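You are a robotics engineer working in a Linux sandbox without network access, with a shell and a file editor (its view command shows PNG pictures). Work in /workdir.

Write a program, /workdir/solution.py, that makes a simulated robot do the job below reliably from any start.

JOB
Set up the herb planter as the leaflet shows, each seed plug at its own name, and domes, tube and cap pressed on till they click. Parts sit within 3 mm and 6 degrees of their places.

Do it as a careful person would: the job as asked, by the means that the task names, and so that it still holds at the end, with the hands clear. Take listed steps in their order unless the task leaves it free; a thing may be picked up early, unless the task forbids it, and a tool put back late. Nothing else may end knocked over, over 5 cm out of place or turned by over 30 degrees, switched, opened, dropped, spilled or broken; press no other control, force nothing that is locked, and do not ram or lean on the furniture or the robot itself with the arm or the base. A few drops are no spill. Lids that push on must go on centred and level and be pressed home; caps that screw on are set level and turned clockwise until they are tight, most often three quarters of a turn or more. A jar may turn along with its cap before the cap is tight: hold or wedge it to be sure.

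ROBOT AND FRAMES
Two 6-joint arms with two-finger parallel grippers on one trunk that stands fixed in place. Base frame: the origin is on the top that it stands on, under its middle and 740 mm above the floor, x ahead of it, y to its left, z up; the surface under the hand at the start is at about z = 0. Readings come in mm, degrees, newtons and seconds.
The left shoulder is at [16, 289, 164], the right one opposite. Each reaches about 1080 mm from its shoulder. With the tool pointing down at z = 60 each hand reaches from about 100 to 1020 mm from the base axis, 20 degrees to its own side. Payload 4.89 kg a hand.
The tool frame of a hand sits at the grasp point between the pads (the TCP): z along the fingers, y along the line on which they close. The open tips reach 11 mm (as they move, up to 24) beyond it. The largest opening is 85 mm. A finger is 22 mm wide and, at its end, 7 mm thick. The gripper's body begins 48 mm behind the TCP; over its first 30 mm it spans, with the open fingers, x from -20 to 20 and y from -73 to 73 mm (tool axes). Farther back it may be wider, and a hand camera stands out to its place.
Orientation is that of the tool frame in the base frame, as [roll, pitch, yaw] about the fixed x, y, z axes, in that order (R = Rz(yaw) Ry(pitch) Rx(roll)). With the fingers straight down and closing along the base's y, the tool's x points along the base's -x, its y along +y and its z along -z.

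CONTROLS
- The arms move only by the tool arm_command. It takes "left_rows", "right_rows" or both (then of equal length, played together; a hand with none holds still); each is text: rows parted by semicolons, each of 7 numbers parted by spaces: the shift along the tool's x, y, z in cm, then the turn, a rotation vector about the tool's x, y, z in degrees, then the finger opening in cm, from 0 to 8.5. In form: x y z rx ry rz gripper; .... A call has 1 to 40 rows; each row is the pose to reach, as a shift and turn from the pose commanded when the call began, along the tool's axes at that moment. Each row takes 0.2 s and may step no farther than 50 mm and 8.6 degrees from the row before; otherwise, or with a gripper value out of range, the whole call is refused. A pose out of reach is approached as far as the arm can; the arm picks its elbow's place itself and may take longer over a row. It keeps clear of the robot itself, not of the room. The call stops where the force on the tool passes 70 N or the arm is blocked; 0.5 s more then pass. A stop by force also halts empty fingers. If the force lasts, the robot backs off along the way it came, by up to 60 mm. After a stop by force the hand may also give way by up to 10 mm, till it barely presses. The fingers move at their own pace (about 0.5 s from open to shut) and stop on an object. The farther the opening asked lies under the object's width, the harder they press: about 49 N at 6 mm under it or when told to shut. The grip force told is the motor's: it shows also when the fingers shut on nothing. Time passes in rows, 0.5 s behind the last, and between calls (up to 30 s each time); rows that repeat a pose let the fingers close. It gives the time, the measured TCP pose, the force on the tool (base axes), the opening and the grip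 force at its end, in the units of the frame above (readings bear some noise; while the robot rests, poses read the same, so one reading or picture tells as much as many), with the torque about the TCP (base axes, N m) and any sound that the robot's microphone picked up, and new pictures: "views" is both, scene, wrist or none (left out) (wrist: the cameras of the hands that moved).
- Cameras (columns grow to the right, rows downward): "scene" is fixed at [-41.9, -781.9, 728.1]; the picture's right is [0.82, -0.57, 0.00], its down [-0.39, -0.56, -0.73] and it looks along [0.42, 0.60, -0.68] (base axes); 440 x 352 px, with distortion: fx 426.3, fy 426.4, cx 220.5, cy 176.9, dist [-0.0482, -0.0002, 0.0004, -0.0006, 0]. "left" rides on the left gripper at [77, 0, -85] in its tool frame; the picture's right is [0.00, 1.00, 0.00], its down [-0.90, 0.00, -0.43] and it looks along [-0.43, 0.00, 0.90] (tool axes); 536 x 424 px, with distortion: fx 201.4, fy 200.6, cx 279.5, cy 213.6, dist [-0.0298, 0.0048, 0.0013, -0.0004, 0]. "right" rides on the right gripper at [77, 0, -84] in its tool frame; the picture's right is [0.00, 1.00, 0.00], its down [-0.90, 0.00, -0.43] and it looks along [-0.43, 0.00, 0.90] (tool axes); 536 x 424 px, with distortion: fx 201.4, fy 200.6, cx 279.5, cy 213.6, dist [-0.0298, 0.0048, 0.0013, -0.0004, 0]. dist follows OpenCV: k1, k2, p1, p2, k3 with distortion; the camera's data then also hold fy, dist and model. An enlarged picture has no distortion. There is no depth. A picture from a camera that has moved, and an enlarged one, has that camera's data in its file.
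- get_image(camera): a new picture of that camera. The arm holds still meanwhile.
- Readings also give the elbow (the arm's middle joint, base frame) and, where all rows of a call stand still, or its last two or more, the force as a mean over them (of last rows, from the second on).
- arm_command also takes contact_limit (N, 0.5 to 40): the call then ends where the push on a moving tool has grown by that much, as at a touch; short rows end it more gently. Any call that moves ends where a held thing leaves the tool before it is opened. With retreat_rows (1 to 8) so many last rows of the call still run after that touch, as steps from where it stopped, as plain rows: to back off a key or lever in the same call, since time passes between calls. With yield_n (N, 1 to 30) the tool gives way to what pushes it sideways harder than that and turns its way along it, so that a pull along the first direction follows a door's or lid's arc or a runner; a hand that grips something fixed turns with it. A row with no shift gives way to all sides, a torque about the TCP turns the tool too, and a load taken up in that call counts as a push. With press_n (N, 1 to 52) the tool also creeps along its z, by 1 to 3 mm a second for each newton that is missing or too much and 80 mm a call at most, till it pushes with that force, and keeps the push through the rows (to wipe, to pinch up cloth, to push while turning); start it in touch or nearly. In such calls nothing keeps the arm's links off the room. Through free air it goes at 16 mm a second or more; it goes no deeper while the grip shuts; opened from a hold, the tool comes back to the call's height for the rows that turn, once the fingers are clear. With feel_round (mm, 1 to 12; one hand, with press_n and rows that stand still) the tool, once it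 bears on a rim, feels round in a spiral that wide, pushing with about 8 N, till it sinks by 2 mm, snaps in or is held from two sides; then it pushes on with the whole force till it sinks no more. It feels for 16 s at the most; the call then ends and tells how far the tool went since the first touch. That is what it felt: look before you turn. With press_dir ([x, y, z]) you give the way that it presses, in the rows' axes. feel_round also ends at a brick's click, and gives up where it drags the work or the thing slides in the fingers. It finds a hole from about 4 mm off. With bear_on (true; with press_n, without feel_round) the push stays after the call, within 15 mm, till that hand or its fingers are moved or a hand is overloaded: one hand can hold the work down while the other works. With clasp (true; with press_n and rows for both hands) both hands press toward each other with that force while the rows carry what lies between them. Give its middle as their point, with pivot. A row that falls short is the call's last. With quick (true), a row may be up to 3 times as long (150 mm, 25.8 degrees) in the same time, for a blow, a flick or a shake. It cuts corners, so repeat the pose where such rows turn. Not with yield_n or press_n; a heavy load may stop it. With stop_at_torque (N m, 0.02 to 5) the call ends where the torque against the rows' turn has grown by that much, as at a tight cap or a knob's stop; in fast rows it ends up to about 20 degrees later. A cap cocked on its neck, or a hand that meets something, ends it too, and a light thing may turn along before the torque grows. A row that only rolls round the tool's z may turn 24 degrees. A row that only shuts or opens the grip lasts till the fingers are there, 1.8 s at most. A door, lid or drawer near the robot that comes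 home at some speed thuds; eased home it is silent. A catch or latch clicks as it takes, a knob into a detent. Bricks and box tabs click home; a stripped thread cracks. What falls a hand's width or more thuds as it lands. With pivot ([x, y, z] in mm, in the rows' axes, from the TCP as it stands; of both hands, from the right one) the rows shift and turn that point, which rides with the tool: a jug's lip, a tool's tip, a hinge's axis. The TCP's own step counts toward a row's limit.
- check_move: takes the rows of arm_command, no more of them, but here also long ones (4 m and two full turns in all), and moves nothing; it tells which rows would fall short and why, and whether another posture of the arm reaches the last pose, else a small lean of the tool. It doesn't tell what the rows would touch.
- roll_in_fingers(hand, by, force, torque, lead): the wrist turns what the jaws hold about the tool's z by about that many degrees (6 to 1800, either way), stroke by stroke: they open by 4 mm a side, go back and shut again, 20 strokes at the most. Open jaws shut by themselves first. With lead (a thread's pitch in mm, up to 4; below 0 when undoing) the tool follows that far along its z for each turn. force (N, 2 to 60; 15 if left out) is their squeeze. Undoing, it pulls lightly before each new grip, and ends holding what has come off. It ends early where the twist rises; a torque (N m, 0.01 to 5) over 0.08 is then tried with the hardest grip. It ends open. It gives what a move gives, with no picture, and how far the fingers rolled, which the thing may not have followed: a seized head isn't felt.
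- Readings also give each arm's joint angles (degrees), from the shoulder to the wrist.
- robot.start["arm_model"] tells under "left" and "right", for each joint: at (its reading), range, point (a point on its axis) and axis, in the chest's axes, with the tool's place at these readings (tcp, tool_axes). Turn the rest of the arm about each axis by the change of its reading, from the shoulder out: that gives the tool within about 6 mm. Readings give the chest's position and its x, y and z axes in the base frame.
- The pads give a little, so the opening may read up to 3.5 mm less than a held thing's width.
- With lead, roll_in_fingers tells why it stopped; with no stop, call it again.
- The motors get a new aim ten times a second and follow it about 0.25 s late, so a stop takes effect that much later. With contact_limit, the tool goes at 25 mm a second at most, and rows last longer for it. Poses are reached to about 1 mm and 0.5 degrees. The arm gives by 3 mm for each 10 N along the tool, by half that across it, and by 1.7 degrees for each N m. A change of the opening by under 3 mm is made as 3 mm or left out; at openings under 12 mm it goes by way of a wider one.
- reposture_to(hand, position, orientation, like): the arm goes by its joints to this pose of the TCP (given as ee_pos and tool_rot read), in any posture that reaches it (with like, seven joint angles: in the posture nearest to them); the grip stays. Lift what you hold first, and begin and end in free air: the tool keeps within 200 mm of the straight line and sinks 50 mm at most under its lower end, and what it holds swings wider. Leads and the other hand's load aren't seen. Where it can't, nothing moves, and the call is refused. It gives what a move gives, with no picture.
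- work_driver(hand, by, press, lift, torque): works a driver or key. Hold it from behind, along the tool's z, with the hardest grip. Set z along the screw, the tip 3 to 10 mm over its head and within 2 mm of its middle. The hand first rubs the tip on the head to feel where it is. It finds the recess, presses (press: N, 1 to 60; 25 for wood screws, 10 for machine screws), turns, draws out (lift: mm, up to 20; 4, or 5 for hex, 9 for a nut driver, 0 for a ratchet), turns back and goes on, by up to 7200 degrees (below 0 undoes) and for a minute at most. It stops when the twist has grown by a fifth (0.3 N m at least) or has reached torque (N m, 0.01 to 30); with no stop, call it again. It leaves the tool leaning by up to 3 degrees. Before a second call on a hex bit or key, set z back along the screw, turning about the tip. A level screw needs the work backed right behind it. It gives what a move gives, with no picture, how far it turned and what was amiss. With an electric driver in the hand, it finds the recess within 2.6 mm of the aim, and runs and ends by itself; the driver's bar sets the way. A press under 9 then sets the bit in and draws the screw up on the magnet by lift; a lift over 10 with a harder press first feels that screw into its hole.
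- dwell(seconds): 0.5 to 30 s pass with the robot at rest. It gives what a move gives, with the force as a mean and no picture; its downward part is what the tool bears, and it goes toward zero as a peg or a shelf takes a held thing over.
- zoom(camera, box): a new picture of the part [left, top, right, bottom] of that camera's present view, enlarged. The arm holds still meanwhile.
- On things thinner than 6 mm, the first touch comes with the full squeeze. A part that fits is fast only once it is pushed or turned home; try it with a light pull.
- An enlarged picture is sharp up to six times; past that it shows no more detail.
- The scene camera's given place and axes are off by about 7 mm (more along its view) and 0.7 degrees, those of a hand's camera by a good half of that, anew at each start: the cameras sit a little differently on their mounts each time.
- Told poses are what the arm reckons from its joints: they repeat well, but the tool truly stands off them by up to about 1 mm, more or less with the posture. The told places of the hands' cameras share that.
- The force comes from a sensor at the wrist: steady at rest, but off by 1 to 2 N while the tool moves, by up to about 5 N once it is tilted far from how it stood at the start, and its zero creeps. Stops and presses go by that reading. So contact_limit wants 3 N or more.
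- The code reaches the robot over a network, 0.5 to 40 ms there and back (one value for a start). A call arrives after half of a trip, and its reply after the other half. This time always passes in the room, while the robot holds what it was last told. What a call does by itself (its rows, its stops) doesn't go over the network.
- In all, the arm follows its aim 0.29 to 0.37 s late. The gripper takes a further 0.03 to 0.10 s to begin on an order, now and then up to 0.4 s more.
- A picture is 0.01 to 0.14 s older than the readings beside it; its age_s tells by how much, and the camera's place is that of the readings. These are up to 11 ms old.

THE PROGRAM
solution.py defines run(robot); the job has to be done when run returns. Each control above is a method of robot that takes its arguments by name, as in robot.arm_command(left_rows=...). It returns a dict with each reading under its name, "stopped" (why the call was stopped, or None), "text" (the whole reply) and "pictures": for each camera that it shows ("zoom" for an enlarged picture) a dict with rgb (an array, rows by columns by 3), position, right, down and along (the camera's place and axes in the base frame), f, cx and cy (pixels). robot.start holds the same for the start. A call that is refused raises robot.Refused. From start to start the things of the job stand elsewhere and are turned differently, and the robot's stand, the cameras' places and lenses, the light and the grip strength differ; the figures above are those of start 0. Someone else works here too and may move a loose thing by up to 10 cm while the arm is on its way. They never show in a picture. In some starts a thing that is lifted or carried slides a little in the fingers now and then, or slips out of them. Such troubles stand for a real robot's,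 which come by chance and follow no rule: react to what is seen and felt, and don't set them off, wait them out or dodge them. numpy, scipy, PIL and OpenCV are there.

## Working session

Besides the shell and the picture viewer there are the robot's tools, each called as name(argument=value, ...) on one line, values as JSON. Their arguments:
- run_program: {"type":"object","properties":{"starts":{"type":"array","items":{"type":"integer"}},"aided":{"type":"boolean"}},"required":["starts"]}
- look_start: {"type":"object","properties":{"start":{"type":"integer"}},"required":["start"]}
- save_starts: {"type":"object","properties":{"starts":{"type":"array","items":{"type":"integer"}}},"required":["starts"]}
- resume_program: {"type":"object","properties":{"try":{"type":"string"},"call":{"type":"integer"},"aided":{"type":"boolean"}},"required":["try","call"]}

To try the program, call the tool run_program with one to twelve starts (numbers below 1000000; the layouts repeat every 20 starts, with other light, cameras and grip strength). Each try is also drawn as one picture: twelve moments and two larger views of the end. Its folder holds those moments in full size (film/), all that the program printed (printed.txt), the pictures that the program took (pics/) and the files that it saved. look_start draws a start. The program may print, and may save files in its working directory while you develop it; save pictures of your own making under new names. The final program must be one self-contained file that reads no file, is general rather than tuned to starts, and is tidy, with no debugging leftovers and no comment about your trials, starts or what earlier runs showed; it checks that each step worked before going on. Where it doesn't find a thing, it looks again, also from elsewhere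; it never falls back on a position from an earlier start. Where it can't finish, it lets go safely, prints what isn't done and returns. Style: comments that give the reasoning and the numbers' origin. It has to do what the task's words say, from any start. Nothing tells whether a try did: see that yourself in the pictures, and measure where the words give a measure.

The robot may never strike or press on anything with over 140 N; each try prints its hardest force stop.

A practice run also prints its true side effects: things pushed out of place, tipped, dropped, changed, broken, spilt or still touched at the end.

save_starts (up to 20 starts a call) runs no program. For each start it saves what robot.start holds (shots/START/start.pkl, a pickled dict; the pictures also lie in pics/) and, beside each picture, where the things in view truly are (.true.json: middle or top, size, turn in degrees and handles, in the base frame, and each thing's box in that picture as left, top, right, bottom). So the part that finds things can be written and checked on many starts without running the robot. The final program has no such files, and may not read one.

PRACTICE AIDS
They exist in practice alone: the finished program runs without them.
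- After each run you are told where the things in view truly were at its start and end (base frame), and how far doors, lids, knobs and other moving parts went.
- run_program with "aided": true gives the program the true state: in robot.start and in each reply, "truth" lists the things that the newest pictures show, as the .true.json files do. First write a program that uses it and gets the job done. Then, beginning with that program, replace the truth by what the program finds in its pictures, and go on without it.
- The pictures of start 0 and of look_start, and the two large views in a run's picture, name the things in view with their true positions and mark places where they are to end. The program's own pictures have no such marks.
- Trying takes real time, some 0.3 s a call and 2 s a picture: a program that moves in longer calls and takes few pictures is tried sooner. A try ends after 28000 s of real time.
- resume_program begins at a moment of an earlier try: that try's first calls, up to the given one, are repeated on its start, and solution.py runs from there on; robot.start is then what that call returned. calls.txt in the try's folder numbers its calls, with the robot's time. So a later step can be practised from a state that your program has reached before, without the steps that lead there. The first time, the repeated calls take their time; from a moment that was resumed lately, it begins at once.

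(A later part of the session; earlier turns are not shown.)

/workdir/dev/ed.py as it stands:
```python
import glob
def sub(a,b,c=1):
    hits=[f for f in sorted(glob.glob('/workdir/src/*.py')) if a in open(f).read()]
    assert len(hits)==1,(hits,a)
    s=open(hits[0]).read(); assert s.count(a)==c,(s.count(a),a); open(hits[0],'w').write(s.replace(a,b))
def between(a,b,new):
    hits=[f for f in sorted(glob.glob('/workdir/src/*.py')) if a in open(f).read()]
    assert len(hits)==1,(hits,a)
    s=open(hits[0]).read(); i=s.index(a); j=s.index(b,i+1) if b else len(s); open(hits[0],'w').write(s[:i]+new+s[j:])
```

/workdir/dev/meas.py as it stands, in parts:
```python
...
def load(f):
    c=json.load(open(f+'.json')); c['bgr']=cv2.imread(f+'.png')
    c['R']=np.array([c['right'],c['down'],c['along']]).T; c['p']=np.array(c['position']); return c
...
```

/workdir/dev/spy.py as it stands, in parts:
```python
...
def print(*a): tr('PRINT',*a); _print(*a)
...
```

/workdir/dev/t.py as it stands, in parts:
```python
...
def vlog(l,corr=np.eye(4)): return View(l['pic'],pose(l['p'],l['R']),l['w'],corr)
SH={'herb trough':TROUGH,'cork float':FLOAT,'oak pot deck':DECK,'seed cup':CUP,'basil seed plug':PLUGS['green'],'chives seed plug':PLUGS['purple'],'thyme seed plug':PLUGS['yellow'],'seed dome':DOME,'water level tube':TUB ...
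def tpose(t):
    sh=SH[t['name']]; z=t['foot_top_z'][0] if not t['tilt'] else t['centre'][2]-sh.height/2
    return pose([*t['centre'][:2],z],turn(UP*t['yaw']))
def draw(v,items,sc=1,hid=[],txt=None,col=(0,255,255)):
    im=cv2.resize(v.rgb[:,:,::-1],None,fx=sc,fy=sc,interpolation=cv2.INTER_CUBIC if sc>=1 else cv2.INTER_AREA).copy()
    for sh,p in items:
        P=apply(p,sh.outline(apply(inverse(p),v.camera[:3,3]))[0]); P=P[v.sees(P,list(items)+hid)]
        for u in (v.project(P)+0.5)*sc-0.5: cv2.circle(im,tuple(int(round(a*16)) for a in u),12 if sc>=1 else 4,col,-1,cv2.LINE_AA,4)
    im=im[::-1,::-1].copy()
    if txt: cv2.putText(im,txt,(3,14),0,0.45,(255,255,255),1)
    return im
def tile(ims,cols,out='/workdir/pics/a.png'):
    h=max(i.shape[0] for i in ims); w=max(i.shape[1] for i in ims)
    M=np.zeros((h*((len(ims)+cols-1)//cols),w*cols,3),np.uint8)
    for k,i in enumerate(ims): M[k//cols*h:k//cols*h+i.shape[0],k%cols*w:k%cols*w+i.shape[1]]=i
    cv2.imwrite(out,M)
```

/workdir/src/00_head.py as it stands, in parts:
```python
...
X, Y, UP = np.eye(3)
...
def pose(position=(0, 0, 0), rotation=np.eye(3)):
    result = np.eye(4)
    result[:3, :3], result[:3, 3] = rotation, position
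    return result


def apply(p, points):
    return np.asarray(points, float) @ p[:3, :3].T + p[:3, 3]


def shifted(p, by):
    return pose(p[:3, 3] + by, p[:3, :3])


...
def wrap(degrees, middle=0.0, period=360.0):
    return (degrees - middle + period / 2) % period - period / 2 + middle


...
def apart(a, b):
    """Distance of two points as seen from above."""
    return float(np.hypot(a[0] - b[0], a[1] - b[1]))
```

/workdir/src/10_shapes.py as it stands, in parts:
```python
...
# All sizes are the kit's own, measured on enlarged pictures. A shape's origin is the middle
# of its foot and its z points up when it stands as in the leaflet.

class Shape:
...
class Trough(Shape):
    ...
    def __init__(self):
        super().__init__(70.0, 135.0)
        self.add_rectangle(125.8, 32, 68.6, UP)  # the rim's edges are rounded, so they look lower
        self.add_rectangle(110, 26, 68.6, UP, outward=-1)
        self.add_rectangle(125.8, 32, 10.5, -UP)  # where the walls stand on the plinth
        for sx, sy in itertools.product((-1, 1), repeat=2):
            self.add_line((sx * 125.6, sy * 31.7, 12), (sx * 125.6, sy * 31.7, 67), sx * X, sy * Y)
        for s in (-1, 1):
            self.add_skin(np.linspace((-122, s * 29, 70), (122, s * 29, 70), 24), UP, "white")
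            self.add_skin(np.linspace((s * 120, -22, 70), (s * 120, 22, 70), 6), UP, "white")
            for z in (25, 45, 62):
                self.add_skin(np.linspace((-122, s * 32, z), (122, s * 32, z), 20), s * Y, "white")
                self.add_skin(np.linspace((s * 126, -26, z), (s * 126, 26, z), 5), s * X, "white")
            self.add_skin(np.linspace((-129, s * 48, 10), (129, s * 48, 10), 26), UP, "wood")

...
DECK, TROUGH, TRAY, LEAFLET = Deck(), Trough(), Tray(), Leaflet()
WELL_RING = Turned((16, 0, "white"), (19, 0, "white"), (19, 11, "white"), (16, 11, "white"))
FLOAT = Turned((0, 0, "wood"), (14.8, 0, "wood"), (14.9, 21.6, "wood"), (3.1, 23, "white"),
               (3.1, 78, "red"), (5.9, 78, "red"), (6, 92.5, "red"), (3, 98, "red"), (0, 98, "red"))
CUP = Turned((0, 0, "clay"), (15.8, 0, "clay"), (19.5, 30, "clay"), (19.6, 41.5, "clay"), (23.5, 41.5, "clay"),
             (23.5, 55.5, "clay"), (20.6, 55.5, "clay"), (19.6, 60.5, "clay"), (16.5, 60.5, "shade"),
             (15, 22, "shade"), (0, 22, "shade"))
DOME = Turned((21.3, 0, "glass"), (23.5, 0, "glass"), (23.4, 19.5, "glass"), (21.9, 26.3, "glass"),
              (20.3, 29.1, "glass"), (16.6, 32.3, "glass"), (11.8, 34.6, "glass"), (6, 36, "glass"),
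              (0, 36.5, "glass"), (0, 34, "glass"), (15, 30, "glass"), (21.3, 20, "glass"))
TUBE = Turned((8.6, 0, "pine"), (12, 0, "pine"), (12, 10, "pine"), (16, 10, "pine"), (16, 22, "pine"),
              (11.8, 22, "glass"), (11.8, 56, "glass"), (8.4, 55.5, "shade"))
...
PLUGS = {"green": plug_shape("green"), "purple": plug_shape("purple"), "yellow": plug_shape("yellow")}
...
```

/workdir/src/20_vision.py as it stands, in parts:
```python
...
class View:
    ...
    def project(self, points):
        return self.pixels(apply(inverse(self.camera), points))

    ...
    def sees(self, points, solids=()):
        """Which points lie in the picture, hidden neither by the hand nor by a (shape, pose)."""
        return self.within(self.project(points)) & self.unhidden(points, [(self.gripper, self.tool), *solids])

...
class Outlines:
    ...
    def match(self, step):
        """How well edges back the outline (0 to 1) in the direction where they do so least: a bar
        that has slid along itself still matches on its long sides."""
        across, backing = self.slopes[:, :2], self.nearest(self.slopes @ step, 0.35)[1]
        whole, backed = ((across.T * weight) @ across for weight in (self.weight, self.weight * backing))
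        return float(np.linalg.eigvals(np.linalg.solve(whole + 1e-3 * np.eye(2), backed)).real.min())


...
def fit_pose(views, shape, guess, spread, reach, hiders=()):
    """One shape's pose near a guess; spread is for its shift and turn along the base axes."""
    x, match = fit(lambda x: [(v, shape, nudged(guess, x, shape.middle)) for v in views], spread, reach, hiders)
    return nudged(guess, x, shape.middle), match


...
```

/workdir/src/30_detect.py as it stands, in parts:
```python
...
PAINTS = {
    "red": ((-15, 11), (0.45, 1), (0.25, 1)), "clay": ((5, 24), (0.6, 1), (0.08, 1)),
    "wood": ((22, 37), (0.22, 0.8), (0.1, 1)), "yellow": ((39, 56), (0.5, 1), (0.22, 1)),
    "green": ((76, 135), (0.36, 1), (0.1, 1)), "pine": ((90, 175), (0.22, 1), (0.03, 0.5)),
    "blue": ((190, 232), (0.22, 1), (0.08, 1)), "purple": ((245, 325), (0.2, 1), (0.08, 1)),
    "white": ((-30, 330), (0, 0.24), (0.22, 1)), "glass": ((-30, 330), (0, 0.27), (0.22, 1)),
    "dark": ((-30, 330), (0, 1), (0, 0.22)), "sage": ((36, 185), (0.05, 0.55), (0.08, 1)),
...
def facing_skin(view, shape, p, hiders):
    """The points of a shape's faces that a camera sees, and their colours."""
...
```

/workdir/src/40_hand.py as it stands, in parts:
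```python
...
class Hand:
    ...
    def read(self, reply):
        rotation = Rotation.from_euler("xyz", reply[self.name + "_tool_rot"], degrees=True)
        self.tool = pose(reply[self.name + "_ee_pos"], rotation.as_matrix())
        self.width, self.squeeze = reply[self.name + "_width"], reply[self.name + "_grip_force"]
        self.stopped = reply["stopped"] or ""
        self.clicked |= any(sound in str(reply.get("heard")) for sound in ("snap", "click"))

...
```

```bash
cd /workdir; grep "planter \|calib \|fit " runs/015_start2/trace.txt | cut -c1-170; cat > dev/e4.py <<'E'
exec(open('/workdir/dev/t.py').read())
L=pickle.load(open(f'/workdir/runs/015_start2/log.pkl','rb'))
ims=[]
for k,l in enumerate(L[:14]):
    if 'find_planter' in l['tag']: continue
    v=vlog(l); seen,m0=fit_pose([v],TROUGH,l['trough'],[6,6,6,.5,.5,1],16); seen,m=fit_pose([v],TROUGH,seen,[1,1,1,.5,.5,.5],2)
    print(k,l['arm'],l['p'],round(m0,2),round(m,2),seen[:3,3])
    if l['arm']=='left': ims.append(draw(v,[(TROUGH,seen)],0.9,txt=str(k)))
tile(ims,3)
E
python dev/e4.py; n=$(grep -n "PRINT" runs/015_start11/trace.txt | head -1 | cut -d: -f1); sed -n $((n-6)),$((n+12))p runs/015_start11/trace.txt | cut -c1-200;  n=$(grep -n "PRINT" runs/015_start3/trace.txt | head -1 | cut -d: -f1); sed -n $((n-30)),$((n+18))p runs/015_start3/trace.txt | cut -c1-170
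```

```text
     fit prepare/calibrate/find_planter/fit_pose [-0.2  0.2  0.   0.   0.   0. ] 0.6
     fit prepare/calibrate/find_planter/well_first/ring_match/fit_pose [-0.4  2.6  0.   0.   0.   0. ] 0.03
     fit prepare/calibrate/find_planter/well_first/ring_match/fit_pose [-0.2  0.3  0.   0.   0.   0. ] 0.44
     planter 4.02 [ 404.1 -129.9    0. ] -172.36 leaflet [575.  -94.5   0.7] trays []
     fit prepare/calibrate/calibrate [ 0.5  0.1  0.6  0.  -0.1 -0.1  0.1 -0.  -0.   0.   0.   0. ] 0.61
     fit prepare/calibrate/well_first/ring_match/fit_pose [0.4 0.3 0.  0.  0.  0. ] 0.43
     fit prepare/calibrate/well_first/ring_match/fit_pose [ 0.1 -0.6  0.   0.   0.   0. ] 0.06
     calib [ 0.5 -4.5  1.4] [-0.7 -0.3  0.1] [ 405.6 -130.7    0. ] -172.6
     fit prepare/calibrate/find_planter/fit_pose [ 0.1 -0.1  0.   0.   0.  -0. ] 0.69
     fit prepare/calibrate/find_planter/well_first/ring_match/fit_pose [-0.6  2.9  0.   0.   0.   0. ] 0.03
     fit prepare/calibrate/find_planter/well_first/ring_match/fit_pose [ 0.9 -0.   0.   0.   0.   0. ] 0.36
     planter 2.94 [ 413.2 -124.4    0. ] -172.56 leaflet [575.  -94.5   0.7] trays [array([ 389.5, -385.4])]
     fit prepare/calibrate/calibrate [ 3.7 -1.5 -0.9 -0.1 -0.7 -0.2 -1.1 -1.   0.  -0.  -0.  -0.2] 0.45
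     fit prepare/calibrate/find_planter/fit_pose [ 0.1 -0.1  0.   0.   0.  -0. ] 0.69
     fit prepare/calibrate/find_planter/well_first/ring_match/fit_pose [0.3 3.1 0.  0.  0.  0. ] 0.04
     fit prepare/calibrate/find_planter/well_first/ring_match/fit_pose [0.8 0.1 0.  0.  0.  0. ] 0.37
     planter 2.59 [ 413.2 -124.6    0. ] -172.59 leaflet [575.  -94.5   0.7] trays [array([ 389.5, -385.4])]
     fit prepare/calibrate/calibrate [ 3.2 -1.8 -0.9 -0.1 -0.6 -0.1 -0.7 -1.   0.  -0.  -0.  -0.1] 0.45
     fit prepare/calibrate/find_planter/fit_pose [ 0.1 -0.1  0.   0.   0.  -0. ] 0.69
     fit prepare/calibrate/find_planter/well_first/ring_match/fit_pose [-0.8  2.9  0.   0.   0.   0. ] 0.02
     fit prepare/calibrate/find_planter/well_first/ring_match/fit_pose [0.9 0.  0.  0.  0.  0. ] 0.37
     planter 2.29 [ 413.4 -124.4    0. ] -172.58 leaflet [575.  -94.5   0.7] trays [array([ 389.5, -385.4])]
     fit prepare/calibrate/calibrate [ 3.9 -1.6 -0.7 -0.  -0.7 -0.2 -1.3 -1.   0.  -0.  -0.  -0.1] 0.45
     fit prepare/calibrate/find_planter/fit_pose [ 0.1 -0.1  0.   0.   0.  -0. ] 0.69
     fit prepare/calibrate/find_planter/well_first/ring_match/fit_pose [-0.9  2.9  0.   0.   0.   0. ] 0.04
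     fit prepare/calibrate/find_planter/well_first/ring_match/fit_pose [ 0.8 -0.1  0.   0.   0.   0. ] 0.38
     planter 2.43 [ 413.  -124.6    0. ] -172.6 leaflet [575.  -94.5   0.7] trays [array([ 389.5, -385.4])]
1 right [442.2  32.3 330. ] 0.78 0.78 [ 404.99 -131.22    2.47]
2 right [ 417.7 -178.3  329.7] 0.81 0.81 [ 405.51 -129.41    2.4 ]
3 right [ 416.9 -178.6  200.3] 0.76 0.76 [ 406.29 -131.07    2.15]
4 right [441.9 -97.2 200.1] 0.69 0.69 [ 405.63 -129.7     1.81]
5 right [ 358.9 -108.4  200.3] 0.67 0.67 [ 404.65 -130.34    1.7 ]
6 right [ 442.3 -227.8  329.7] 0.72 0.72 [ 403.75 -129.68    1.29]
7 right [ 359.4 -410.   359.5] 0.62 0.62 [ 403.95 -127.87    1.46]
9 left [440.7 -36.2 330. ] 0.8 0.81 [ 417.57 -133.62    0.05]
10 left [ 363.8 -131.7  329.7] 0.67 0.67 [ 417.83 -137.73    0.32]
11 left [ 363.3 -131.2  199.7] 0.4 0.4 [ 418.23 -136.45    0.56]
12 left [ 440.5 -166.1  199.3] 0.8 0.8 [ 415.65 -133.62    0.14]
13 left [439.6 -81.8 200.3] 0.73 0.73 [ 404.34 -123.61    0.15]
56 109.4 float place/touch [229.0, -90.1, 114.5] [-180.0, 0.2, 147.9] F [0.3, -0.3, 0.8] w 11.5 40.3   stopped in row 12 (left hand): the force on the tool changed by as much as  
57 110.4 float place/release/grip [229.1, -90.2, 114.4] [-180.0, -0.3, 147.9] F [0.3, 0.1, 0.2] w 23.1 0.1    
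58 111.6 float place/rise/move [229.5, -90.3, 159.3] [-180.0, -0.3, 147.9] F [0.0, -0.5, -0.8] w 23.1 0.2    
59 112.7 float inspect/travel/move [255.7, -106.8, 164.8] [-180.0, -0.3, 147.9] F [-0.6, 0.0, -0.5] w 85.0 0.0    
60 float inspect/look PIC 21
     fit inspect/sits/fit_pose [-0.6  0.4  0.   0.   0.   0. ] 0.5
PRINT float: it doesn't sit in its place
61 114.0 float pick/seek/overview/rise/move [256.2, -107.4, 199.8] [-180.0, -0.3, 147.9] F [-0.2, -0.5, -0.7] w 85.0 0.1    
62 116.0 float pick/seek/overview/move [359.7, -107.1, 359.3] [-179.9, 0.0, 179.9] F [-0.1, 0.3, -0.8] w 85.0 0.1    
63 float pick/seek/overview/look PIC 22
     fit pick/seek/follow_planter/fit_pose [-0.2 -0.3  0.   0.   0.   0. ] 0.78
     loose 2.7 DOME 0.79 [ 360. -529.   19.] 0; DOME 0.74 [ 357. -449.   16.] 0; purple 0.73 [ 252. -220.   26.] 0; green 0.71 [ 264. -532.   28.] 0; yellow 0.71 [ 261. -452.   26.] 0; CUP 0.56 [347. 
65 121.5 float pick/travel/move [227.3, -89.1, 137.3] [179.9, 0.1, 165.2] F [0.0, -0.4, 0.1] w 30.4 0.1    
66 122.6 float pick/move [227.3, -89.3, 137.1] [179.9, 0.1, 165.2] F [-0.3, -0.4, 0.1] w 30.4 0.1    
67 float pick/measure/look PIC 23
     fit pick/measure/fit_pose [ 0.1 -0.2  0.7  0.   0.   0. ] 0.41
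     fit pick/measure/fit_pose [ 0.  -0.1  0.   0.   0.   0. ] 0.07
PRINT float: it isn't where it was seen
68 123.7 float rise/move [227.2, -89.2, 141.1] [179.9, 0.1, 165.2] F [0.0, -0.5, -0.3] w 30.4 0.0    
228 354.5 dome 1 pick/seek/overview/rise/move [289.2, -102.9, 199.4] [-179.8, -0.1, -143.1] F [-0.1, 0.4, 0.3] w 84.7 0.3    
229 357.0 dome 1 pick/seek/overview/move [358.6, -299.9, 360.4] [-179.9, -0.1, 179.8] F [-0.4, 0.9, 0.5] w 84.7 0.1    
230 dome 1 pick/seek/overview/look PIC 58
     loose 0.85 DOME 0.72 [ 298. -463.   17.] 0; CAP 0.66 [ 399. -383.   10.] 0; TUBE 0.53 [199. 276.  28.] 0; DOME 0.52 [ 299. -383.   15.] 0; DOME 0.27 [ 300. -301.   1
232 360.8 dome 1 pick/travel/move [301.4, -460.2, 142.2] [-179.9, -11.8, -165.0] F [-0.2, 1.0, 1.7] w 64.8 0.0    
233 362.5 dome 1 pick/move [301.4, -459.9, 74.4] [180.0, -12.0, -165.0] F [-0.4, 0.8, 1.8] w 64.8 0.1    
234 dome 1 pick/measure/look PIC 59
     fit pick/measure/fit_pose [0.1 0.8 0.9 0.  0.  0. ] 0.71
     fit pick/measure/fit_pose [0. 0. 0. 0. 0. 0.] 0.78
     part [ 297.8 -460.6    4.9] 0.0
235 363.7 dome 1 pick/move [300.4, -460.5, 66.9] [180.0, -12.0, -165.0] F [0.1, 0.3, 1.5] w 64.8 0.1    
236 365.8 dome 1 pick/touch [300.3, -460.3, 33.5] [180.0, -12.0, -165.0] F [0.1, 0.2, 2.3] w 64.8 0.0    
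237 367.5 dome 1 pick/grip [300.4, -460.3, 33.7] [179.9, -12.0, -165.0] F [-0.3, 0.6, 6.2] w 42.9 15.9    
239 369.5 dome 1 place/sight_seat/travel/rise/move [300.8, -460.2, 158.1] [179.9, -12.0, -165.0] F [0.2, 0.9, 0.6] w 42.9 15.0    
240 373.4 dome 1 place/sight_seat/travel/move [315.6, 31.5, 157.9] [-179.8, -12.1, -147.8] F [-0.2, -0.1, 1.0] w 42.9 14.9    
241 dome 1 place/sight_seat/look PIC 60
     fit place/sight_seat/follow_planter/fit_pose [ 0.2  0.3  0.   0.   0.  -0.4] 0.48
     fit place/sight_seat/fit_pose [ 0.2 -0.   0.   0.   0.   0. ] 0.6
     seat [272.4   3.8  96. ]
242 375.0 dome 1 place/travel/move [273.4, 4.4, 157.6] [179.8, -11.9, -147.7] F [0.5, 1.3, 1.3] w 45.5 25.4    
243 dome 1 place/measure_held/look PIC 61
     fit place/measure_held [ 0.5 -0.3 -0.  -0.   0.1 -0. ] 0.59
     fit place/measure_held [ 2.3  0.2 -1.7 -0.  -2.3 -0. ] 0.7
     fit place/measure_held [ 2.5  0.2 -1.7 -0.  -3.1 -0. ] 0.72
244 376.2 dome 1 place/travel/move [276.5, 6.0, 156.6] [179.9, -13.9, -147.8] F [-0.5, 0.6, 1.1] w 45.9 27.1    
245 377.3 dome 1 place/move [276.6, 6.1, 156.4] [179.8, -14.4, -147.7] F [-0.6, 0.5, 1.0] w 45.9 27.9    
246 379.6 dome 1 place/touch [276.7, 6.1, 126.8] [179.8, -14.4, -147.7] F [-1.3, 0.8, 3.8] w 45.9 28.0   stopped in row 9 (right hand): the force on the tool changed by a
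247 381.1 dome 1 place/press [276.8, 6.3, 126.5] [179.8, -14.3, -147.7] F [-2.0, 0.1, 7.2] w 45.9 27.7 8   
248 388.4 dome 1 place/press [276.0, 8.5, 126.9] [-179.3, -14.7, -147.8] F [0.2, -0.7, 3.2] w 45.9 27.9 10 FEEL stopped in row 3 (right hand): it sank and bears again, or
249 389.7 dome 1 place/press [275.5, 8.3, 127.1] [-179.4, -14.8, -147.8] F [-0.8, 0.3, 2.0] w 45.9 27.1 2   
PRINT dome 1: it caught on the rim of its seat
250 391.0 dome 1 rise/move [275.8, 8.7, 155.9] [-179.4, -14.8, -147.8] F [-0.9, 1.0, 1.0] w 45.9 27.2    
252 392.5 dome 1 place/sight_seat/travel/move [318.4, 32.1, 155.8] [-179.9, -14.3, -148.2] F [-0.7, 1.2, 0.9] w 45.9 27.3    
253 dome 1 place/sight_seat/look PIC 62
     fit place/sight_seat/follow_planter/fit_pose [-0.3  0.8  0.   0.   0.  -0. ] 0.6
     fit place/sight_seat/fit_pose [-0.  0.  0.  0.  0.  0.] 0.65
     seat [272.    4.7  96. ]
254 394.2 dome 1 place/travel/move [276.0, 6.3, 155.5] [179.7, -14.2, -148.1] F [0.2, 0.9, 1.3] w 45.9 27.7    
255 dome 1 place/measure_held/look PIC 63
     fit place/measure_held [-0.1 -0.1 -0.  -0.  -0.1 -0. ] 0.71
     fit place/measure_held [ 0.1 -0.1 -0.  -0.  -0.9 -0. ] 0.74
     fit place/measure_held [ 0.1 -0.1 -0.  -0.  -1.1 -0. ] 0.75
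256 395.4 dome 1 place/travel/move [275.5, 7.2, 155.6] [179.6, -14.2, -148.0] F [0.0, 0.9, 1.1] w 45.9 27.6    
257 396.6 dome 1 place/move [275.5, 7.2, 155.6] [179.6, -14.2, -148.0] F [0.1, 0.7, 1.4] w 45.9 27.0    
258 398.9 dome 1 place/touch [275.8, 7.4, 126.9] [-179.9, -14.2, -148.2] F [-0.3, 0.4, 4.2] w 45.9 27.9   stopped in row 9 (right hand): the force on the tool changed by 
259 400.3 dome 1 place/press [276.2, 7.2, 126.6] [-179.9, -14.1, -148.2] F [-1.1, 0.3, 7.2] w 45.9 27.3 8   
260 409.8 dome 1 place/press [276.1, 2.7, 126.5] [179.2, -13.4, -147.4] F [-1.1, 2.4, 2.9] w 45.9 28.5 10 FEEL stopped in row 3 (right hand): it sank and bears again, or 
261 411.1 dome 1 place/press [276.5, 2.7, 126.6] [179.3, -13.3, -147.4] F [-0.5, 2.0, 1.9] w 45.9 27.9 2   
PRINT dome 1: it caught on the rim of its seat
```

View /workdir/pics/a.png

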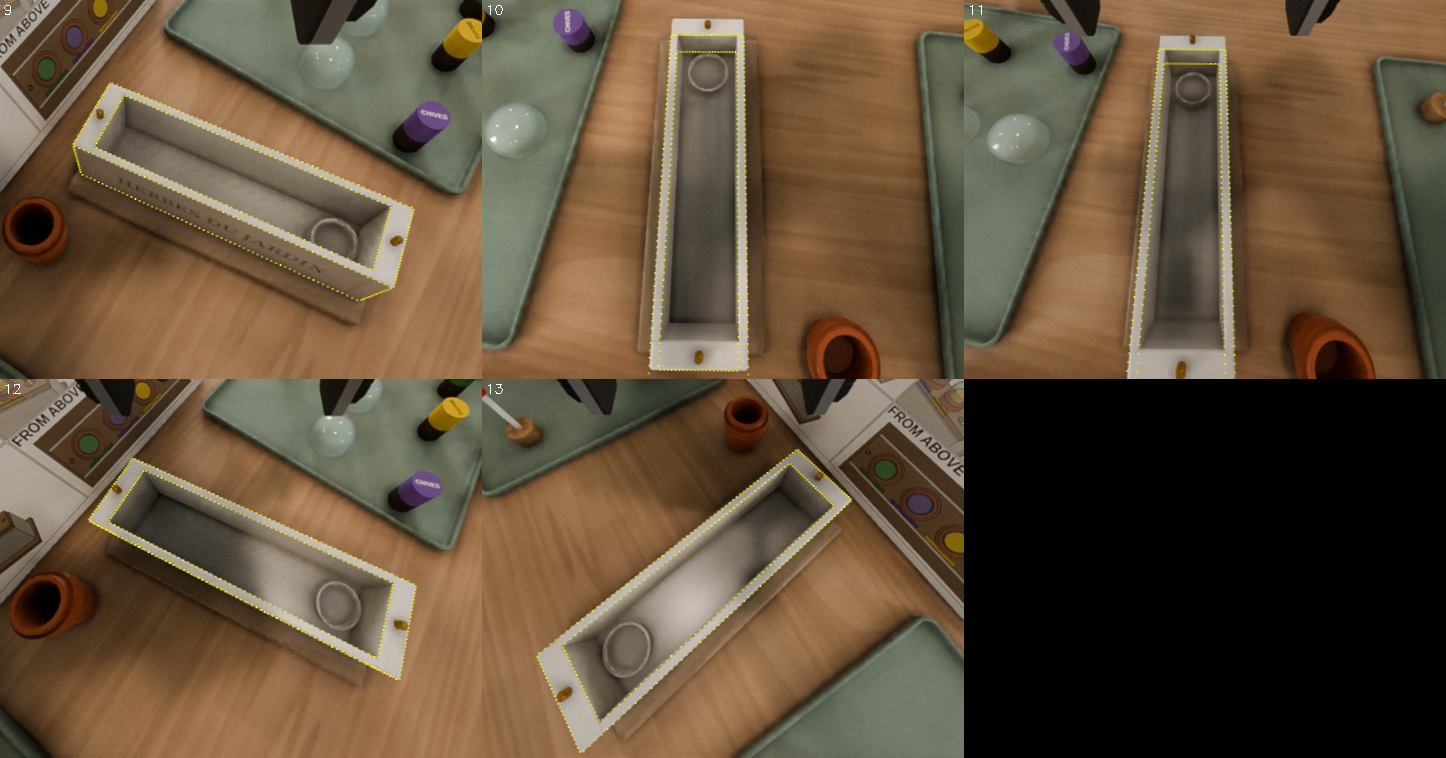

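```bash
cd /workdir && cat > dev/e5.py <<'E'
exec(open('/workdir/dev/t.py').read())
ims=[]
L=pickle.load(open(f'/workdir/runs/015_start11/log.pkl','rb'))
for k in (21,23):
    l=L[k]; v=vlog(l,l['corr']); p=l['trough']@pose((90,0,16)); hid=[(TROUGH,l['trough'])]
    pts,cols=facing_skin(v,FLOAT,p,hid); px=v.project(pts).round().astype(int); ok=v.sees(pts)
    hsv=cv2.cvtColor(v.smooth/255,cv2.COLOR_RGB2HSV)
    print({str(c):(int((ok&(cols==c)).sum()),np.median(hsv[px[ok&(cols==c),1],px[ok&(cols==c),0]],0)) for c in np.unique(cols)})
    ims.append(draw(v,[(FLOAT,p)],0.9,hid,txt=str(k)))
L=pickle.load(open(f'/workdir/runs/015_start3/log.pkl','rb'))
for k,l in enumerate(L):
    if 'measure_held' in l['tag'] and 'dome' in l['tag']:
        v=vlog(l,l['corr']); tool=pose(l['p'],l['R'])
        t=[t for t in l['truth'] if t['name']=='seed dome' and apart(t['centre'],l['p'])<30][0]
        cup=[t['centre'] for t in l['truth'] if t['name']=='seed cup' and apart(t['centre'],l['p'])<30]
        print(k,l['w'],apply(l['held'],DOME.middle),apply(inverse(tool),t['centre']),t['tilt'],t['centre'],cup)
        if k in (61,63,65) or 'dome 2' in l['tag']: ims.append(draw(v,[(DOME,tool@np.diag([1,min(1,l['w']/47),1,1])@l['held'])],0.9,txt=str(k)))
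tile(ims,3)
E
python dev/e5.py
```

```text
{'red': (8, array([4.92, 1.  , 0.5 ], dtype=float32)), 'wood': (15, array([29.2 ,  0.84,  0.15], dtype=float32))}
{'red': (11, array([9.99, 0.98, 0.44], dtype=float32)), 'white': (11, array([31.91,  0.27,  0.43], dtype=float32)), 'wood': (13, array([30.02,  0.83,  0.18], dtype=float32))}
61 45.5 [ 0.36  0.01 10.85] [ 0.53  0.06 10.95] 0 [271.0, 3.0, 147.0] [[273.0, 4.0, 71.0]]
63 45.9 [2.62 0.22 9.17] [ 0.56  0.42 10.97] 2 [273.0, 5.0, 145.0] [[272.0, 5.0, 71.0]]
65 45.9 [2.53 0.14 9.13] [ 0.24  0.6  11.31] 2 [273.0, 6.0, 144.0] [[273.0, 3.0, 71.0]]
67 45.9 [2.77 0.15 9.26] [-0.02 -0.23 11.42] 3 [274.0, 4.0, 144.0] [[272.0, 4.0, 71.0]]
69 45.9 [ 2.66 -0.46  9.27] [ 0.02 -0.07 10.5 ] 0 [273.0, 5.0, 146.0] [[272.0, 4.0, 71.0]]
71 45.9 [ 2.91 -0.17  9.01] [ 0.13  0.19 11.57] 2 [273.0, 4.0, 144.0] [[273.0, 3.0, 71.0]]
73 45.9 [ 2.61 -0.    9.42] [-0.12  0.14 10.77] 3 [274.0, 4.0, 145.0] [[272.0, 3.0, 71.0]]
75 45.9 [2.7  0.06 9.3 ] [ 0.5   0.1  10.81] 3 [274.0, 3.0, 145.0] [[273.0, 3.0, 71.0]]
77 45.9 [2.83 0.08 9.15] [ 0.19 -0.01 11.02] 3 [273.0, 3.0, 144.0] [[273.0, 4.0, 71.0]]
79 45.9 [ 2.66 -0.08  9.03] [ 0.31 -0.57 11.14] 3 [274.0, 3.0, 144.0] [[273.0, 4.0, 71.0]]
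83 42.9 [ 1.56 -0.01 10.2 ] [ 1.51 -0.39 10.23] 0 [271.0, -60.0, 166.0] [[270.0, -59.0, 71.0]]
87 44.0 [ 0.75 -0.   10.1 ] [ 0.21  0.47 10.88] 0 [268.0, -122.0, 165.0] [[268.0, -122.0, 71.0]]
```

View /workdir/pics/a.png

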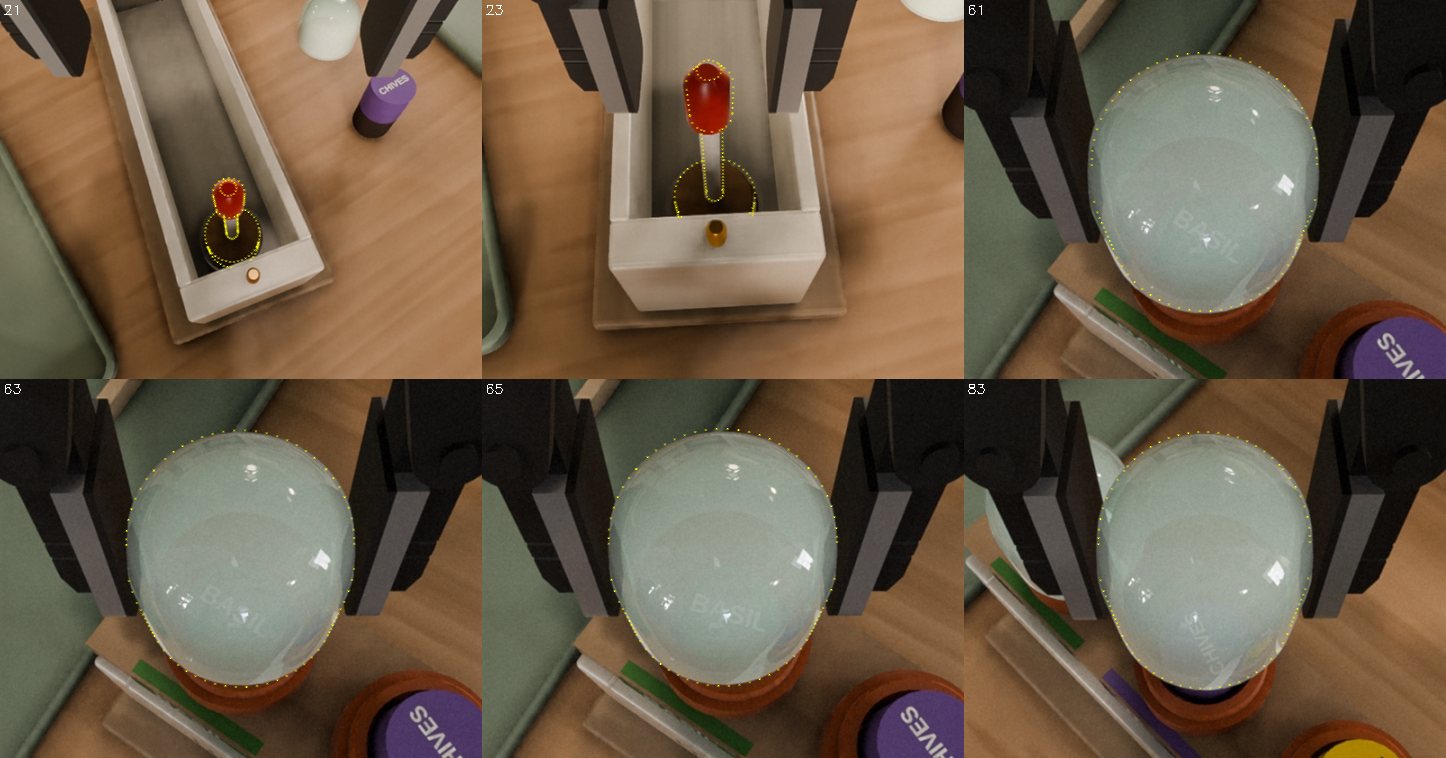

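```bash
cd /workdir && cat > dev/e6.py <<'E'
exec(open('/workdir/dev/t.py').read())
from collections import defaultdict
D=defaultdict(lambda:defaultdict(list))
for run in sorted(glob.glob('/workdir/runs/01[45]_start*')):
    L=pickle.load(open(run+'/log.pkl','rb'))
    for k,l in enumerate(L):
        if 'calibrate/look' in l['tag'] or 'held' in l['tag']: continue
        if np.allclose(l['corr'],np.eye(4)): continue
        v=vlog(l,l['corr'])
        items=[(SH[t['name']],tpose(t)) for t in l['truth'] if t['name'] in SH]
        items=[(s,p if s is not TROUGH else shifted(p,-UP*p[2,3])) for s,p in items]
        for s,p in items:
            if s in PLUGS.values() and p[2,3]>50 and l['done'][7]: continue
            if s is CUP and l['done'][7] or s is FLOAT and l['done'][1]: continue
            pts,cols=facing_skin(v,s,p,[i for i in items if i[1] is not p]); ok=v.sees(pts); px=v.project(pts).round().astype(int)
            for c in np.unique(cols[ok]):
                m=ok&(cols==c)
                if m.sum()>=6: D[(str(c),'F' if s is FLOAT else 'T' if s is TUBE else '')][run[-10:]].append(v.smooth[px[m,1],px[m,0]])
pickle.dump({k:dict(v) for k,v in D.items()},open('/workdir/dev/cols.pkl','wb'))
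E
python dev/e6.py; cat > dev/e7.py <<'E'
exec(open('/workdir/dev/t.py').read())
D=pickle.load(open('/workdir/dev/cols.pkl','rb'))
for (c,f),R in sorted(D.items()):
    med=[];sh=[]
    for run,A in R.items():
        for a in A:
            h=cv2.cvtColor(a[None]/255,cv2.COLOR_RGB2HSV)[0]; h[:,0]=wrap(h[:,0],150); med.append(np.median(h,0))
            lo,hi=np.array(PAINTS['cork' if (c,f)==('wood','F') and 'cork' in PAINTS else c]).T; sh.append(np.all((h>=lo)&(h<=hi),1).mean())
    med=np.array(med); q=np.percentile(med,[1,5,50,95,99],axis=0).T
    print(c,f,len(med),'H',q[0].round(),'S',q[1],'V',q[2][[0,1,2,4]],'share',np.percentile(sh,[1,5,25]),PAINTS[c])
E
python dev/e7.py
```

```text
blue  267 H [209. 210. 211. 214. 216.] S [0.18 0.21 0.54 0.67 0.71] V [0.17 0.27 0.48 0.69] share [0.4  0.45 0.85] ((190, 232), (0.22, 1), (0.08, 1))
clay  992 H [17. 18. 20. 22. 23.] S [0.62 0.67 0.81 0.94 0.97] V [0.18 0.26 0.47 0.75] share [0.54 0.73 0.92] ((5, 24), (0.6, 1), (0.08, 1))
dark  151 H [ 17.  19.  29.  45. 205.] S [0.29 0.33 0.58 0.76 0.81] V [0.03 0.05 0.1  0.2 ] share [0.59 0.68 0.88] ((-30, 330), (0, 1), (0, 0.22))
glass  890 H [ 47.  56.  99. 165. 182.] S [0.04 0.04 0.09 0.13 0.16] V [0.38 0.43 0.6  0.83] share [0.92 0.96 1.  ] ((-30, 330), (0, 0.27), (0.22, 1))
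glass T 210 H [ 61.  63. 113. 184. 189.] S [0.04 0.05 0.11 0.14 0.15] V [0.39 0.45 0.62 0.84] share [1. 1. 1.] ((-30, 330), (0, 0.27), (0.22, 1))
green  129 H [ 63.  94. 100. 112. 117.] S [0.38 0.42 0.57 0.73 0.78] V [0.19 0.25 0.4  0.61] share [0.39 0.59 0.67] ((76, 135), (0.36, 1), (0.1, 1))
pine T 225 H [ 81.  88. 115. 149. 153.] S [0.22 0.22 0.38 0.48 0.49] V [0.13 0.18 0.31 0.44] share [0.   0.02 0.7 ] ((90, 175), (0.22, 1), (0.03, 0.5))
purple  207 H [254. 261. 276. 288. 294.] S [0.27 0.3  0.4  0.48 0.49] V [0.22 0.29 0.5  0.67] share [0.62 0.67 0.74] ((245, 325), (0.2, 1), (0.08, 1))
red F 145 H [ 3.  5.  8.  9. 10.] S [0.6  0.66 0.84 1.   1.  ] V [0.31 0.41 0.63 0.86] share [0.6  0.7  0.89] ((-15, 11), (0.45, 1), (0.25, 1))
white  644 H [ 23.  26.  32.  56. 210.] S [0.02 0.03 0.2  0.41 0.48] V [0.25 0.3  0.58 0.88] share [0.   0.   0.27] ((-30, 330), (0, 0.24), (0.22, 1))
white F 76 H [ 23.  25.  33.  72. 219.] S [0.01 0.04 0.15 0.34 0.36] V [0.13 0.24 0.53 0.81] share [0.   0.   0.38] ((-30, 330), (0, 0.24), (0.22, 1))
wood  1238 H [25. 26. 30. 32. 34.] S [0.24 0.29 0.45 0.54 0.56] V [0.28 0.32 0.5  0.75] share [0.53 0.64 0.8 ] ((22, 37), (0.22, 0.8), (0.1, 1))
wood F 173 H [24. 27. 30. 32. 34.] S [0.44 0.55 0.7  0.83 0.87] V [0.04 0.08 0.28 0.68] share [0.07 0.17 0.68] ((22, 37), (0.22, 0.8), (0.1, 1))
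yellow  127 H [ 41.  42.  44.  49. 186.] S [0.28 0.57 0.89 1.   1.  ] V [0.41 0.45 0.69 0.89] share [0.07 0.86 1.  ] ((39, 56), (0.5, 1), (0.22, 1))
```

```bash
cd /workdir && python - <<'E'
exec(open('/workdir/dev/ed.py').read())
sub('"red": ((-15, 11)','"red": ((-15, 13)')
sub('"wood": ((22, 37), (0.22, 0.8), (0.1, 1))','"wood": ((22, 37), (0.22, 0.92), (0.03, 1))')
sub('"pine": ((90, 175), (0.22, 1), (0.03, 0.5))','"pine": ((78, 175), (0.19, 1), (0.03, 0.52))')
sub('"blue": ((190, 232), (0.22, 1)','"blue": ((196, 232), (0.15, 1)')
sub('"white": ((-30, 330), (0, 0.24)','"white": ((-30, 330), (0, 0.3)')
sub('20), s * Y, "white")','20), s * Y, "shade")')
sub('5), s * X, "white")','5), s * X, "shade")')
sub('(3.1, 23, "white")','(3.1, 23, "shade")')
sub('''# of its foot and its z points up when it stands as in the leaflet.
''','''# of its foot and its z points up when it stands as in the leaflet. Faces coloured "shade" get
# most of their light from their surroundings, so nothing is expected of their colour.
''')
E
python - <<'E'
import glob,re,numpy as np
from collections import defaultdict
D=defaultdict(list)
for f in glob.glob('/workdir/runs/015*/trace.txt'):
    step=''; prev=''
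    for l in open(f):
        m=re.match(r'\d+ (?:[\d.]+ )?(float|deck|cup|\w+ plug|dome|tube|cap) ',l)
        if m: step=m.group(1)[-5:]
        if l.startswith('     fit'):
            w=l.split()[1]
            if w in('pick/measure/fit_pose',) and prev==w: D[(w+'2',step)].append(float(l.split()[-1]))
            elif 'held' not in w and 'prepare' not in w: D[(w,step)].append(float(l.split()[-1]))
            prev=w
        else: prev=''
for w in sorted({k[0] for k in D}):
    print(w)
    for k in D:
        if k[0]==w: v=sorted(D[k]); print('     ',k[1],len(v),v[:5],'med',np.median(v).round(2))
E
```

```text
inspect/sits/fit_pose
      float 11 [0.49, 0.49, 0.49, 0.5, 0.51] med 0.55
      deck 10 [0.47, 0.52, 0.56, 0.57, 0.58] med 0.58
      cup 30 [0.52, 0.53, 0.54, 0.55, 0.56] med 0.62
       plug 30 [0.48, 0.51, 0.56, 0.58, 0.59] med 0.66
pick/measure/fit_pose
      float 20 [0.09, 0.11, 0.14, 0.14, 0.2] med 0.58
      deck 22 [0.56, 0.59, 0.6, 0.6, 0.61] med 0.69
      cup 33 [0.21, 0.29, 0.54, 0.59, 0.63] med 0.67
       plug 31 [0.64, 0.65, 0.67, 0.68, 0.68] med 0.78
      dome 31 [0.18, 0.36, 0.44, 0.49, 0.49] med 0.64
      tube 10 [0.5, 0.55, 0.55, 0.59, 0.59] med 0.6
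      cap 10 [0.67, 0.7, 0.73, 0.74, 0.74] med 0.74
pick/measure/fit_pose2
      float 20 [0.03, 0.03, 0.04, 0.07, 0.12] med 0.56
      deck 22 [0.63, 0.64, 0.64, 0.66, 0.66] med 0.72
      cup 33 [0.01, 0.02, 0.58, 0.69, 0.69] med 0.78
       plug 31 [0.71, 0.76, 0.79, 0.8, 0.8] med 0.87
      dome 31 [0.02, 0.44, 0.46, 0.56, 0.61] med 0.74
      tube 10 [0.53, 0.57, 0.6, 0.63, 0.69] med 0.7
      cap 10 [0.74, 0.77, 0.78, 0.78, 0.78] med 0.78
pick/seek/follow_planter/fit_pose
      float 31 [0.67, 0.69, 0.69, 0.7, 0.73] med 0.8
      deck 8 [0.62, 0.64, 0.65, 0.68, 0.68] med 0.68
       plug 6 [0.4, 0.41, 0.42, 0.45, 0.55] med 0.44
      dome 5 [0.42, 0.43, 0.46, 0.51, 0.57] med 0.46
      tube 2 [0.55, 0.66] med 0.6
      cup 6 [0.5, 0.53, 0.55, 0.55, 0.57] med 0.55
place/sight_seat/fit_pose
      cup 30 [0.56, 0.58, 0.6, 0.64, 0.64] med 0.68
       plug 30 [0.6, 0.61, 0.62, 0.62, 0.62] med 0.68
      dome 39 [0.53, 0.56, 0.57, 0.58, 0.59] med 0.65
      tube 10 [0.53, 0.58, 0.63, 0.65, 0.68] med 0.68
      cap 10 [0.66, 0.66, 0.66, 0.7, 0.72] med 0.72
place/sight_seat/follow_planter/fit_pose
      float 11 [0.51, 0.6, 0.66, 0.67, 0.67] med 0.68
      deck 10 [0.47, 0.51, 0.51, 0.53, 0.54] med 0.55
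      cup 30 [0.5, 0.51, 0.55, 0.55, 0.56] med 0.64
       plug 30 [0.42, 0.45, 0.45, 0.46, 0.46] med 0.55
      dome 39 [0.39, 0.42, 0.43, 0.43, 0.45] med 0.5
      tube 10 [0.52, 0.53, 0.53, 0.57, 0.57] med 0.57
      cap 10 [0.44, 0.51, 0.51, 0.59, 0.6] med 0.6
place/sight_seat/sits/fit_pose
      deck 10 [0.44, 0.45, 0.46, 0.5, 0.51] med 0.52
```

```bash
cd /workdir && for n in $(grep -n "PRINT" runs/015_start6/trace.txt | head -2 | cut -d: -f1); do sed -n $((n-8)),$((n+22))p runs/015_start6/trace.txt | cut -c1-185; echo; done
```

```text
     fit pick/measure/fit_pose [0.  0.3 0.  0.  0.  0. ] 0.74
     part [388.2 207.5  15.2] 0.14
68 134.0 deck pick/move [387.9, 207.8, 50.3] [179.8, -0.1, 88.3] F [0.0, 0.1, 0.1] w 74.1 0.1    
69 135.3 deck pick/touch [387.8, 207.8, 36.9] [179.9, -0.1, 88.3] F [0.1, 0.1, 0.5] w 74.1 0.0    
70 136.3 deck pick/grip [387.8, 207.8, 37.2] [179.8, -0.1, 88.3] F [0.2, 0.0, 0.6] w 56.1 42.8    
72 138.2 deck place/sight_seat/travel/rise/move [387.4, 207.3, 152.0] [179.9, -0.1, 88.3] F [-0.7, 0.0, -0.9] w 56.1 42.5    
73 139.2 deck place/sight_seat/travel/move [376.2, 207.9, 151.5] [179.9, -0.1, 88.3] F [0.3, -0.8, -0.1] w 56.1 42.4    
74 141.2 deck place/sight_seat/travel/move [287.9, 131.9, 175.9] [179.7, -0.2, 144.0] F [0.9, 0.8, 0.0] w 42.2 0.0   stopped in row 8 (left hand): the held thing left the tool; the comm
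PRINT deck: the left hand stopped short: stopped in row 8 (left hand): the held thing left the tool; the commanded pose is now the 
75 142.2 deck pick/grip [287.9, 131.9, 175.8] [179.7, -0.2, 144.0] F [0.5, 0.7, -0.1] w 85.3 0.1    
76 143.3 deck pick/seek/overview/rise/move [287.7, 132.0, 200.2] [179.7, -0.2, 144.0] F [-0.4, 0.1, 0.4] w 85.3 0.1    
77 145.3 deck pick/seek/overview/move [360.0, 132.0, 359.8] [179.7, 0.0, 179.9] F [0.0, 0.0, 0.3] w 85.3 0.0    
78 deck pick/seek/overview/look PIC 25
     loose 35.07 purple 0.80 [ 187. -268.   26.] 0; green 0.77 [ 200. -459.   28.] 0; DECK 0.64 [322. 105.  16.] 1; yellow 0.63 [ 202. -378.   27.] 0; DOME 0.60 [ 295. -462.   15.] 0; C
79 177.3 deck pick/travel/move [321.7, 104.6, 190.3] [179.9, 0.2, 179.8] F [-0.2, 0.0, 1.0] w 85.3 0.0    
80 deck pick/measure/look PIC 26
     fit pick/measure/fit_pose [ 0.   0.2 -0.3 -2.1  1.2 -0. ] 0.69
     fit pick/measure/fit_pose [0.  0.1 0.  0.  0.  0. ] 0.64
     part [321.8 105.1  10. ] 3.4
82 179.5 deck pick/travel/move [341.4, 91.7, 143.2] [-177.2, 2.2, 143.3] F [-0.7, 0.2, 1.1] w 74.5 0.1    
83 181.3 deck pick/move [341.2, 91.7, 60.3] [-177.2, 2.1, 143.3] F [0.0, 0.3, 0.7] w 74.5 0.0    
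84 deck pick/measure/look PIC 27
     fit pick/measure/fit_pose [-0.1 -0.1 -0.2 -0.1  0.  -0. ] 0.71
     fit pick/measure/fit_pose [-0. -0.  0.  0.  0.  0.] 0.76
     part [321.7 105.    9.8] 3.48
85 182.6 deck pick/move [341.1, 91.8, 52.3] [-177.2, 2.1, 143.3] F [-0.5, 0.9, 0.6] w 74.5 0.0    
86 184.2 deck pick/touch [340.3, 91.8, 32.5] [-177.2, 2.1, 143.3] F [0.2, -0.4, 1.3] w 74.5 0.0    
87 185.3 deck pick/grip [340.3, 91.9, 32.6] [-177.2, 2.2, 143.3] F [0.3, 0.2, 0.6] w 56.1 43.6    
89 187.1 deck place/sight_seat/travel/rise/move [340.4, 91.8, 156.8] [-177.2, 2.1, 143.3] F [-0.1, 0.2, -0.4] w 56.1 42.5    
90 189.2 deck place/sight_seat/travel/move [253.6, 82.0, 192.4] [179.7, 0.1, -178.3] F [1.3, 0.9, -0.7] w 56.1 43.4    
91 deck place/sight_seat/look PIC 28

205 purple plug pick/measure/look PIC 52
     fit pick/measure/fit_pose [0.3 0.4 0.9 0.  0.  0. ] 0.77
     fit pick/measure/fit_pose [0.  0.1 0.  0.  0.  0. ] 0.87
     part [ 187.5 -266.9    4.9] 0.0
206 342.9 purple plug pick/move [192.8, -264.3, 86.2] [-179.8, -21.9, -149.9] F [-0.4, -0.2, -2.1] w 45.2 0.0    
207 344.3 purple plug pick/touch [193.4, -263.8, 68.0] [-179.8, -21.9, -149.9] F [-1.1, -0.3, -2.0] w 45.2 0.0    
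208 345.3 purple plug pick/grip [193.4, -263.8, 68.0] [-179.8, -21.9, -149.9] F [-1.0, 0.0, -2.2] w 24.5 0.0    
209 346.4 purple plug pick/release/grip [193.4, -263.8, 67.9] [-179.8, -21.9, -149.9] F [-1.2, -0.2, -2.3] w 38.4 0.1    
PRINT purple plug: the fingers didn't close on it
210 348.0 purple plug rise/move [192.9, -264.0, 155.4] [-179.8, -21.9, -149.9] F [-0.3, 0.0, -3.2] w 38.4 0.0    
211 349.2 purple plug pick/grip [193.0, -264.0, 155.3] [-179.8, -21.9, -149.9] F [-0.1, -0.1, -2.9] w 85.3 0.1    
212 350.5 purple plug pick/seek/overview/rise/move [193.6, -264.4, 200.1] [-179.8, -21.9, -149.9] F [-0.8, 0.3, -2.7] w 85.3 0.1    
213 352.7 purple plug pick/seek/overview/move [361.6, -265.1, 359.3] [179.9, -0.5, 179.9] F [0.6, 0.8, -0.9] w 85.3 0.1    
214 purple plug pick/seek/overview/look PIC 53
     loose 2.93 DOME 0.83 [ 297. -382.   18.] 0; DOME 0.81 [ 295. -463.   18.] 0; yellow 0.80 [ 202. -379.   27.] 0; purple 0.75 [ 197. -336.   27.] 0; CAP 0.64 [ 397. -384.   11.] 0; T
216 359.4 purple plug pick/travel/move [203.2, -327.1, 149.4] [-179.8, -33.0, -120.2] F [-0.7, 0.4, -2.5] w 45.2 0.1    
217 360.8 purple plug pick/move [202.9, -327.7, 94.0] [-179.8, -33.0, -120.3] F [-0.3, 0.2, -1.9] w 45.2 0.1    
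218 purple plug pick/measure/look PIC 54
     fit pick/measure/fit_pose [0.1 0.4 0.7 0.  0.  0. ] 0.79
     fit pick/measure/fit_pose [-0.   0.1  0.   0.   0.   0. ] 0.91
     part [ 198.  -335.5    4.7] 0.0
219 361.9 purple plug pick/move [203.5, -327.6, 85.7] [-179.8, -32.9, -120.3] F [-0.9, -0.3, -2.2] w 45.2 0.0    
220 363.4 purple plug pick/touch [203.4, -327.7, 67.1] [-179.8, -32.9, -120.3] F [-0.6, 0.1, -2.1] w 45.2 0.1    
221 364.6 purple plug pick/grip [203.4, -327.4, 67.2] [-179.8, -33.0, -120.3] F [-0.6, 0.1, -1.6] w 26.9 20.9    
223 366.6 purple plug place/sight_seat/travel/rise/move [202.4, -327.2, 191.6] [-179.8, -33.0, -120.3] F [-0.9, 0.3, -3.6] w 26.9 20.9    
224 369.6 purple plug place/sight_seat/travel/move [247.5, 22.4, 191.7] [179.9, -33.1, -128.4] F [-1.3, -0.4, -2.5] w 26.9 20.5    
225 purple plug place/sight_seat/look PIC 55
     fit place/sight_seat/follow_planter/fit_pose [0.2 0.  0.  0.  0.  0.1] 0.61
     fit place/sight_seat/fit_pose [0.1 0.1 0.  0.  0.  0. ] 0.73
     seat [211.3 -24.6  62.5]
226 371.1 purple plug place/travel/move [217.2, -17.4, 191.0] [-179.9, -32.7, -128.4] F [-0.6, 0.4, -2.7] w 26.9 21.1    
```

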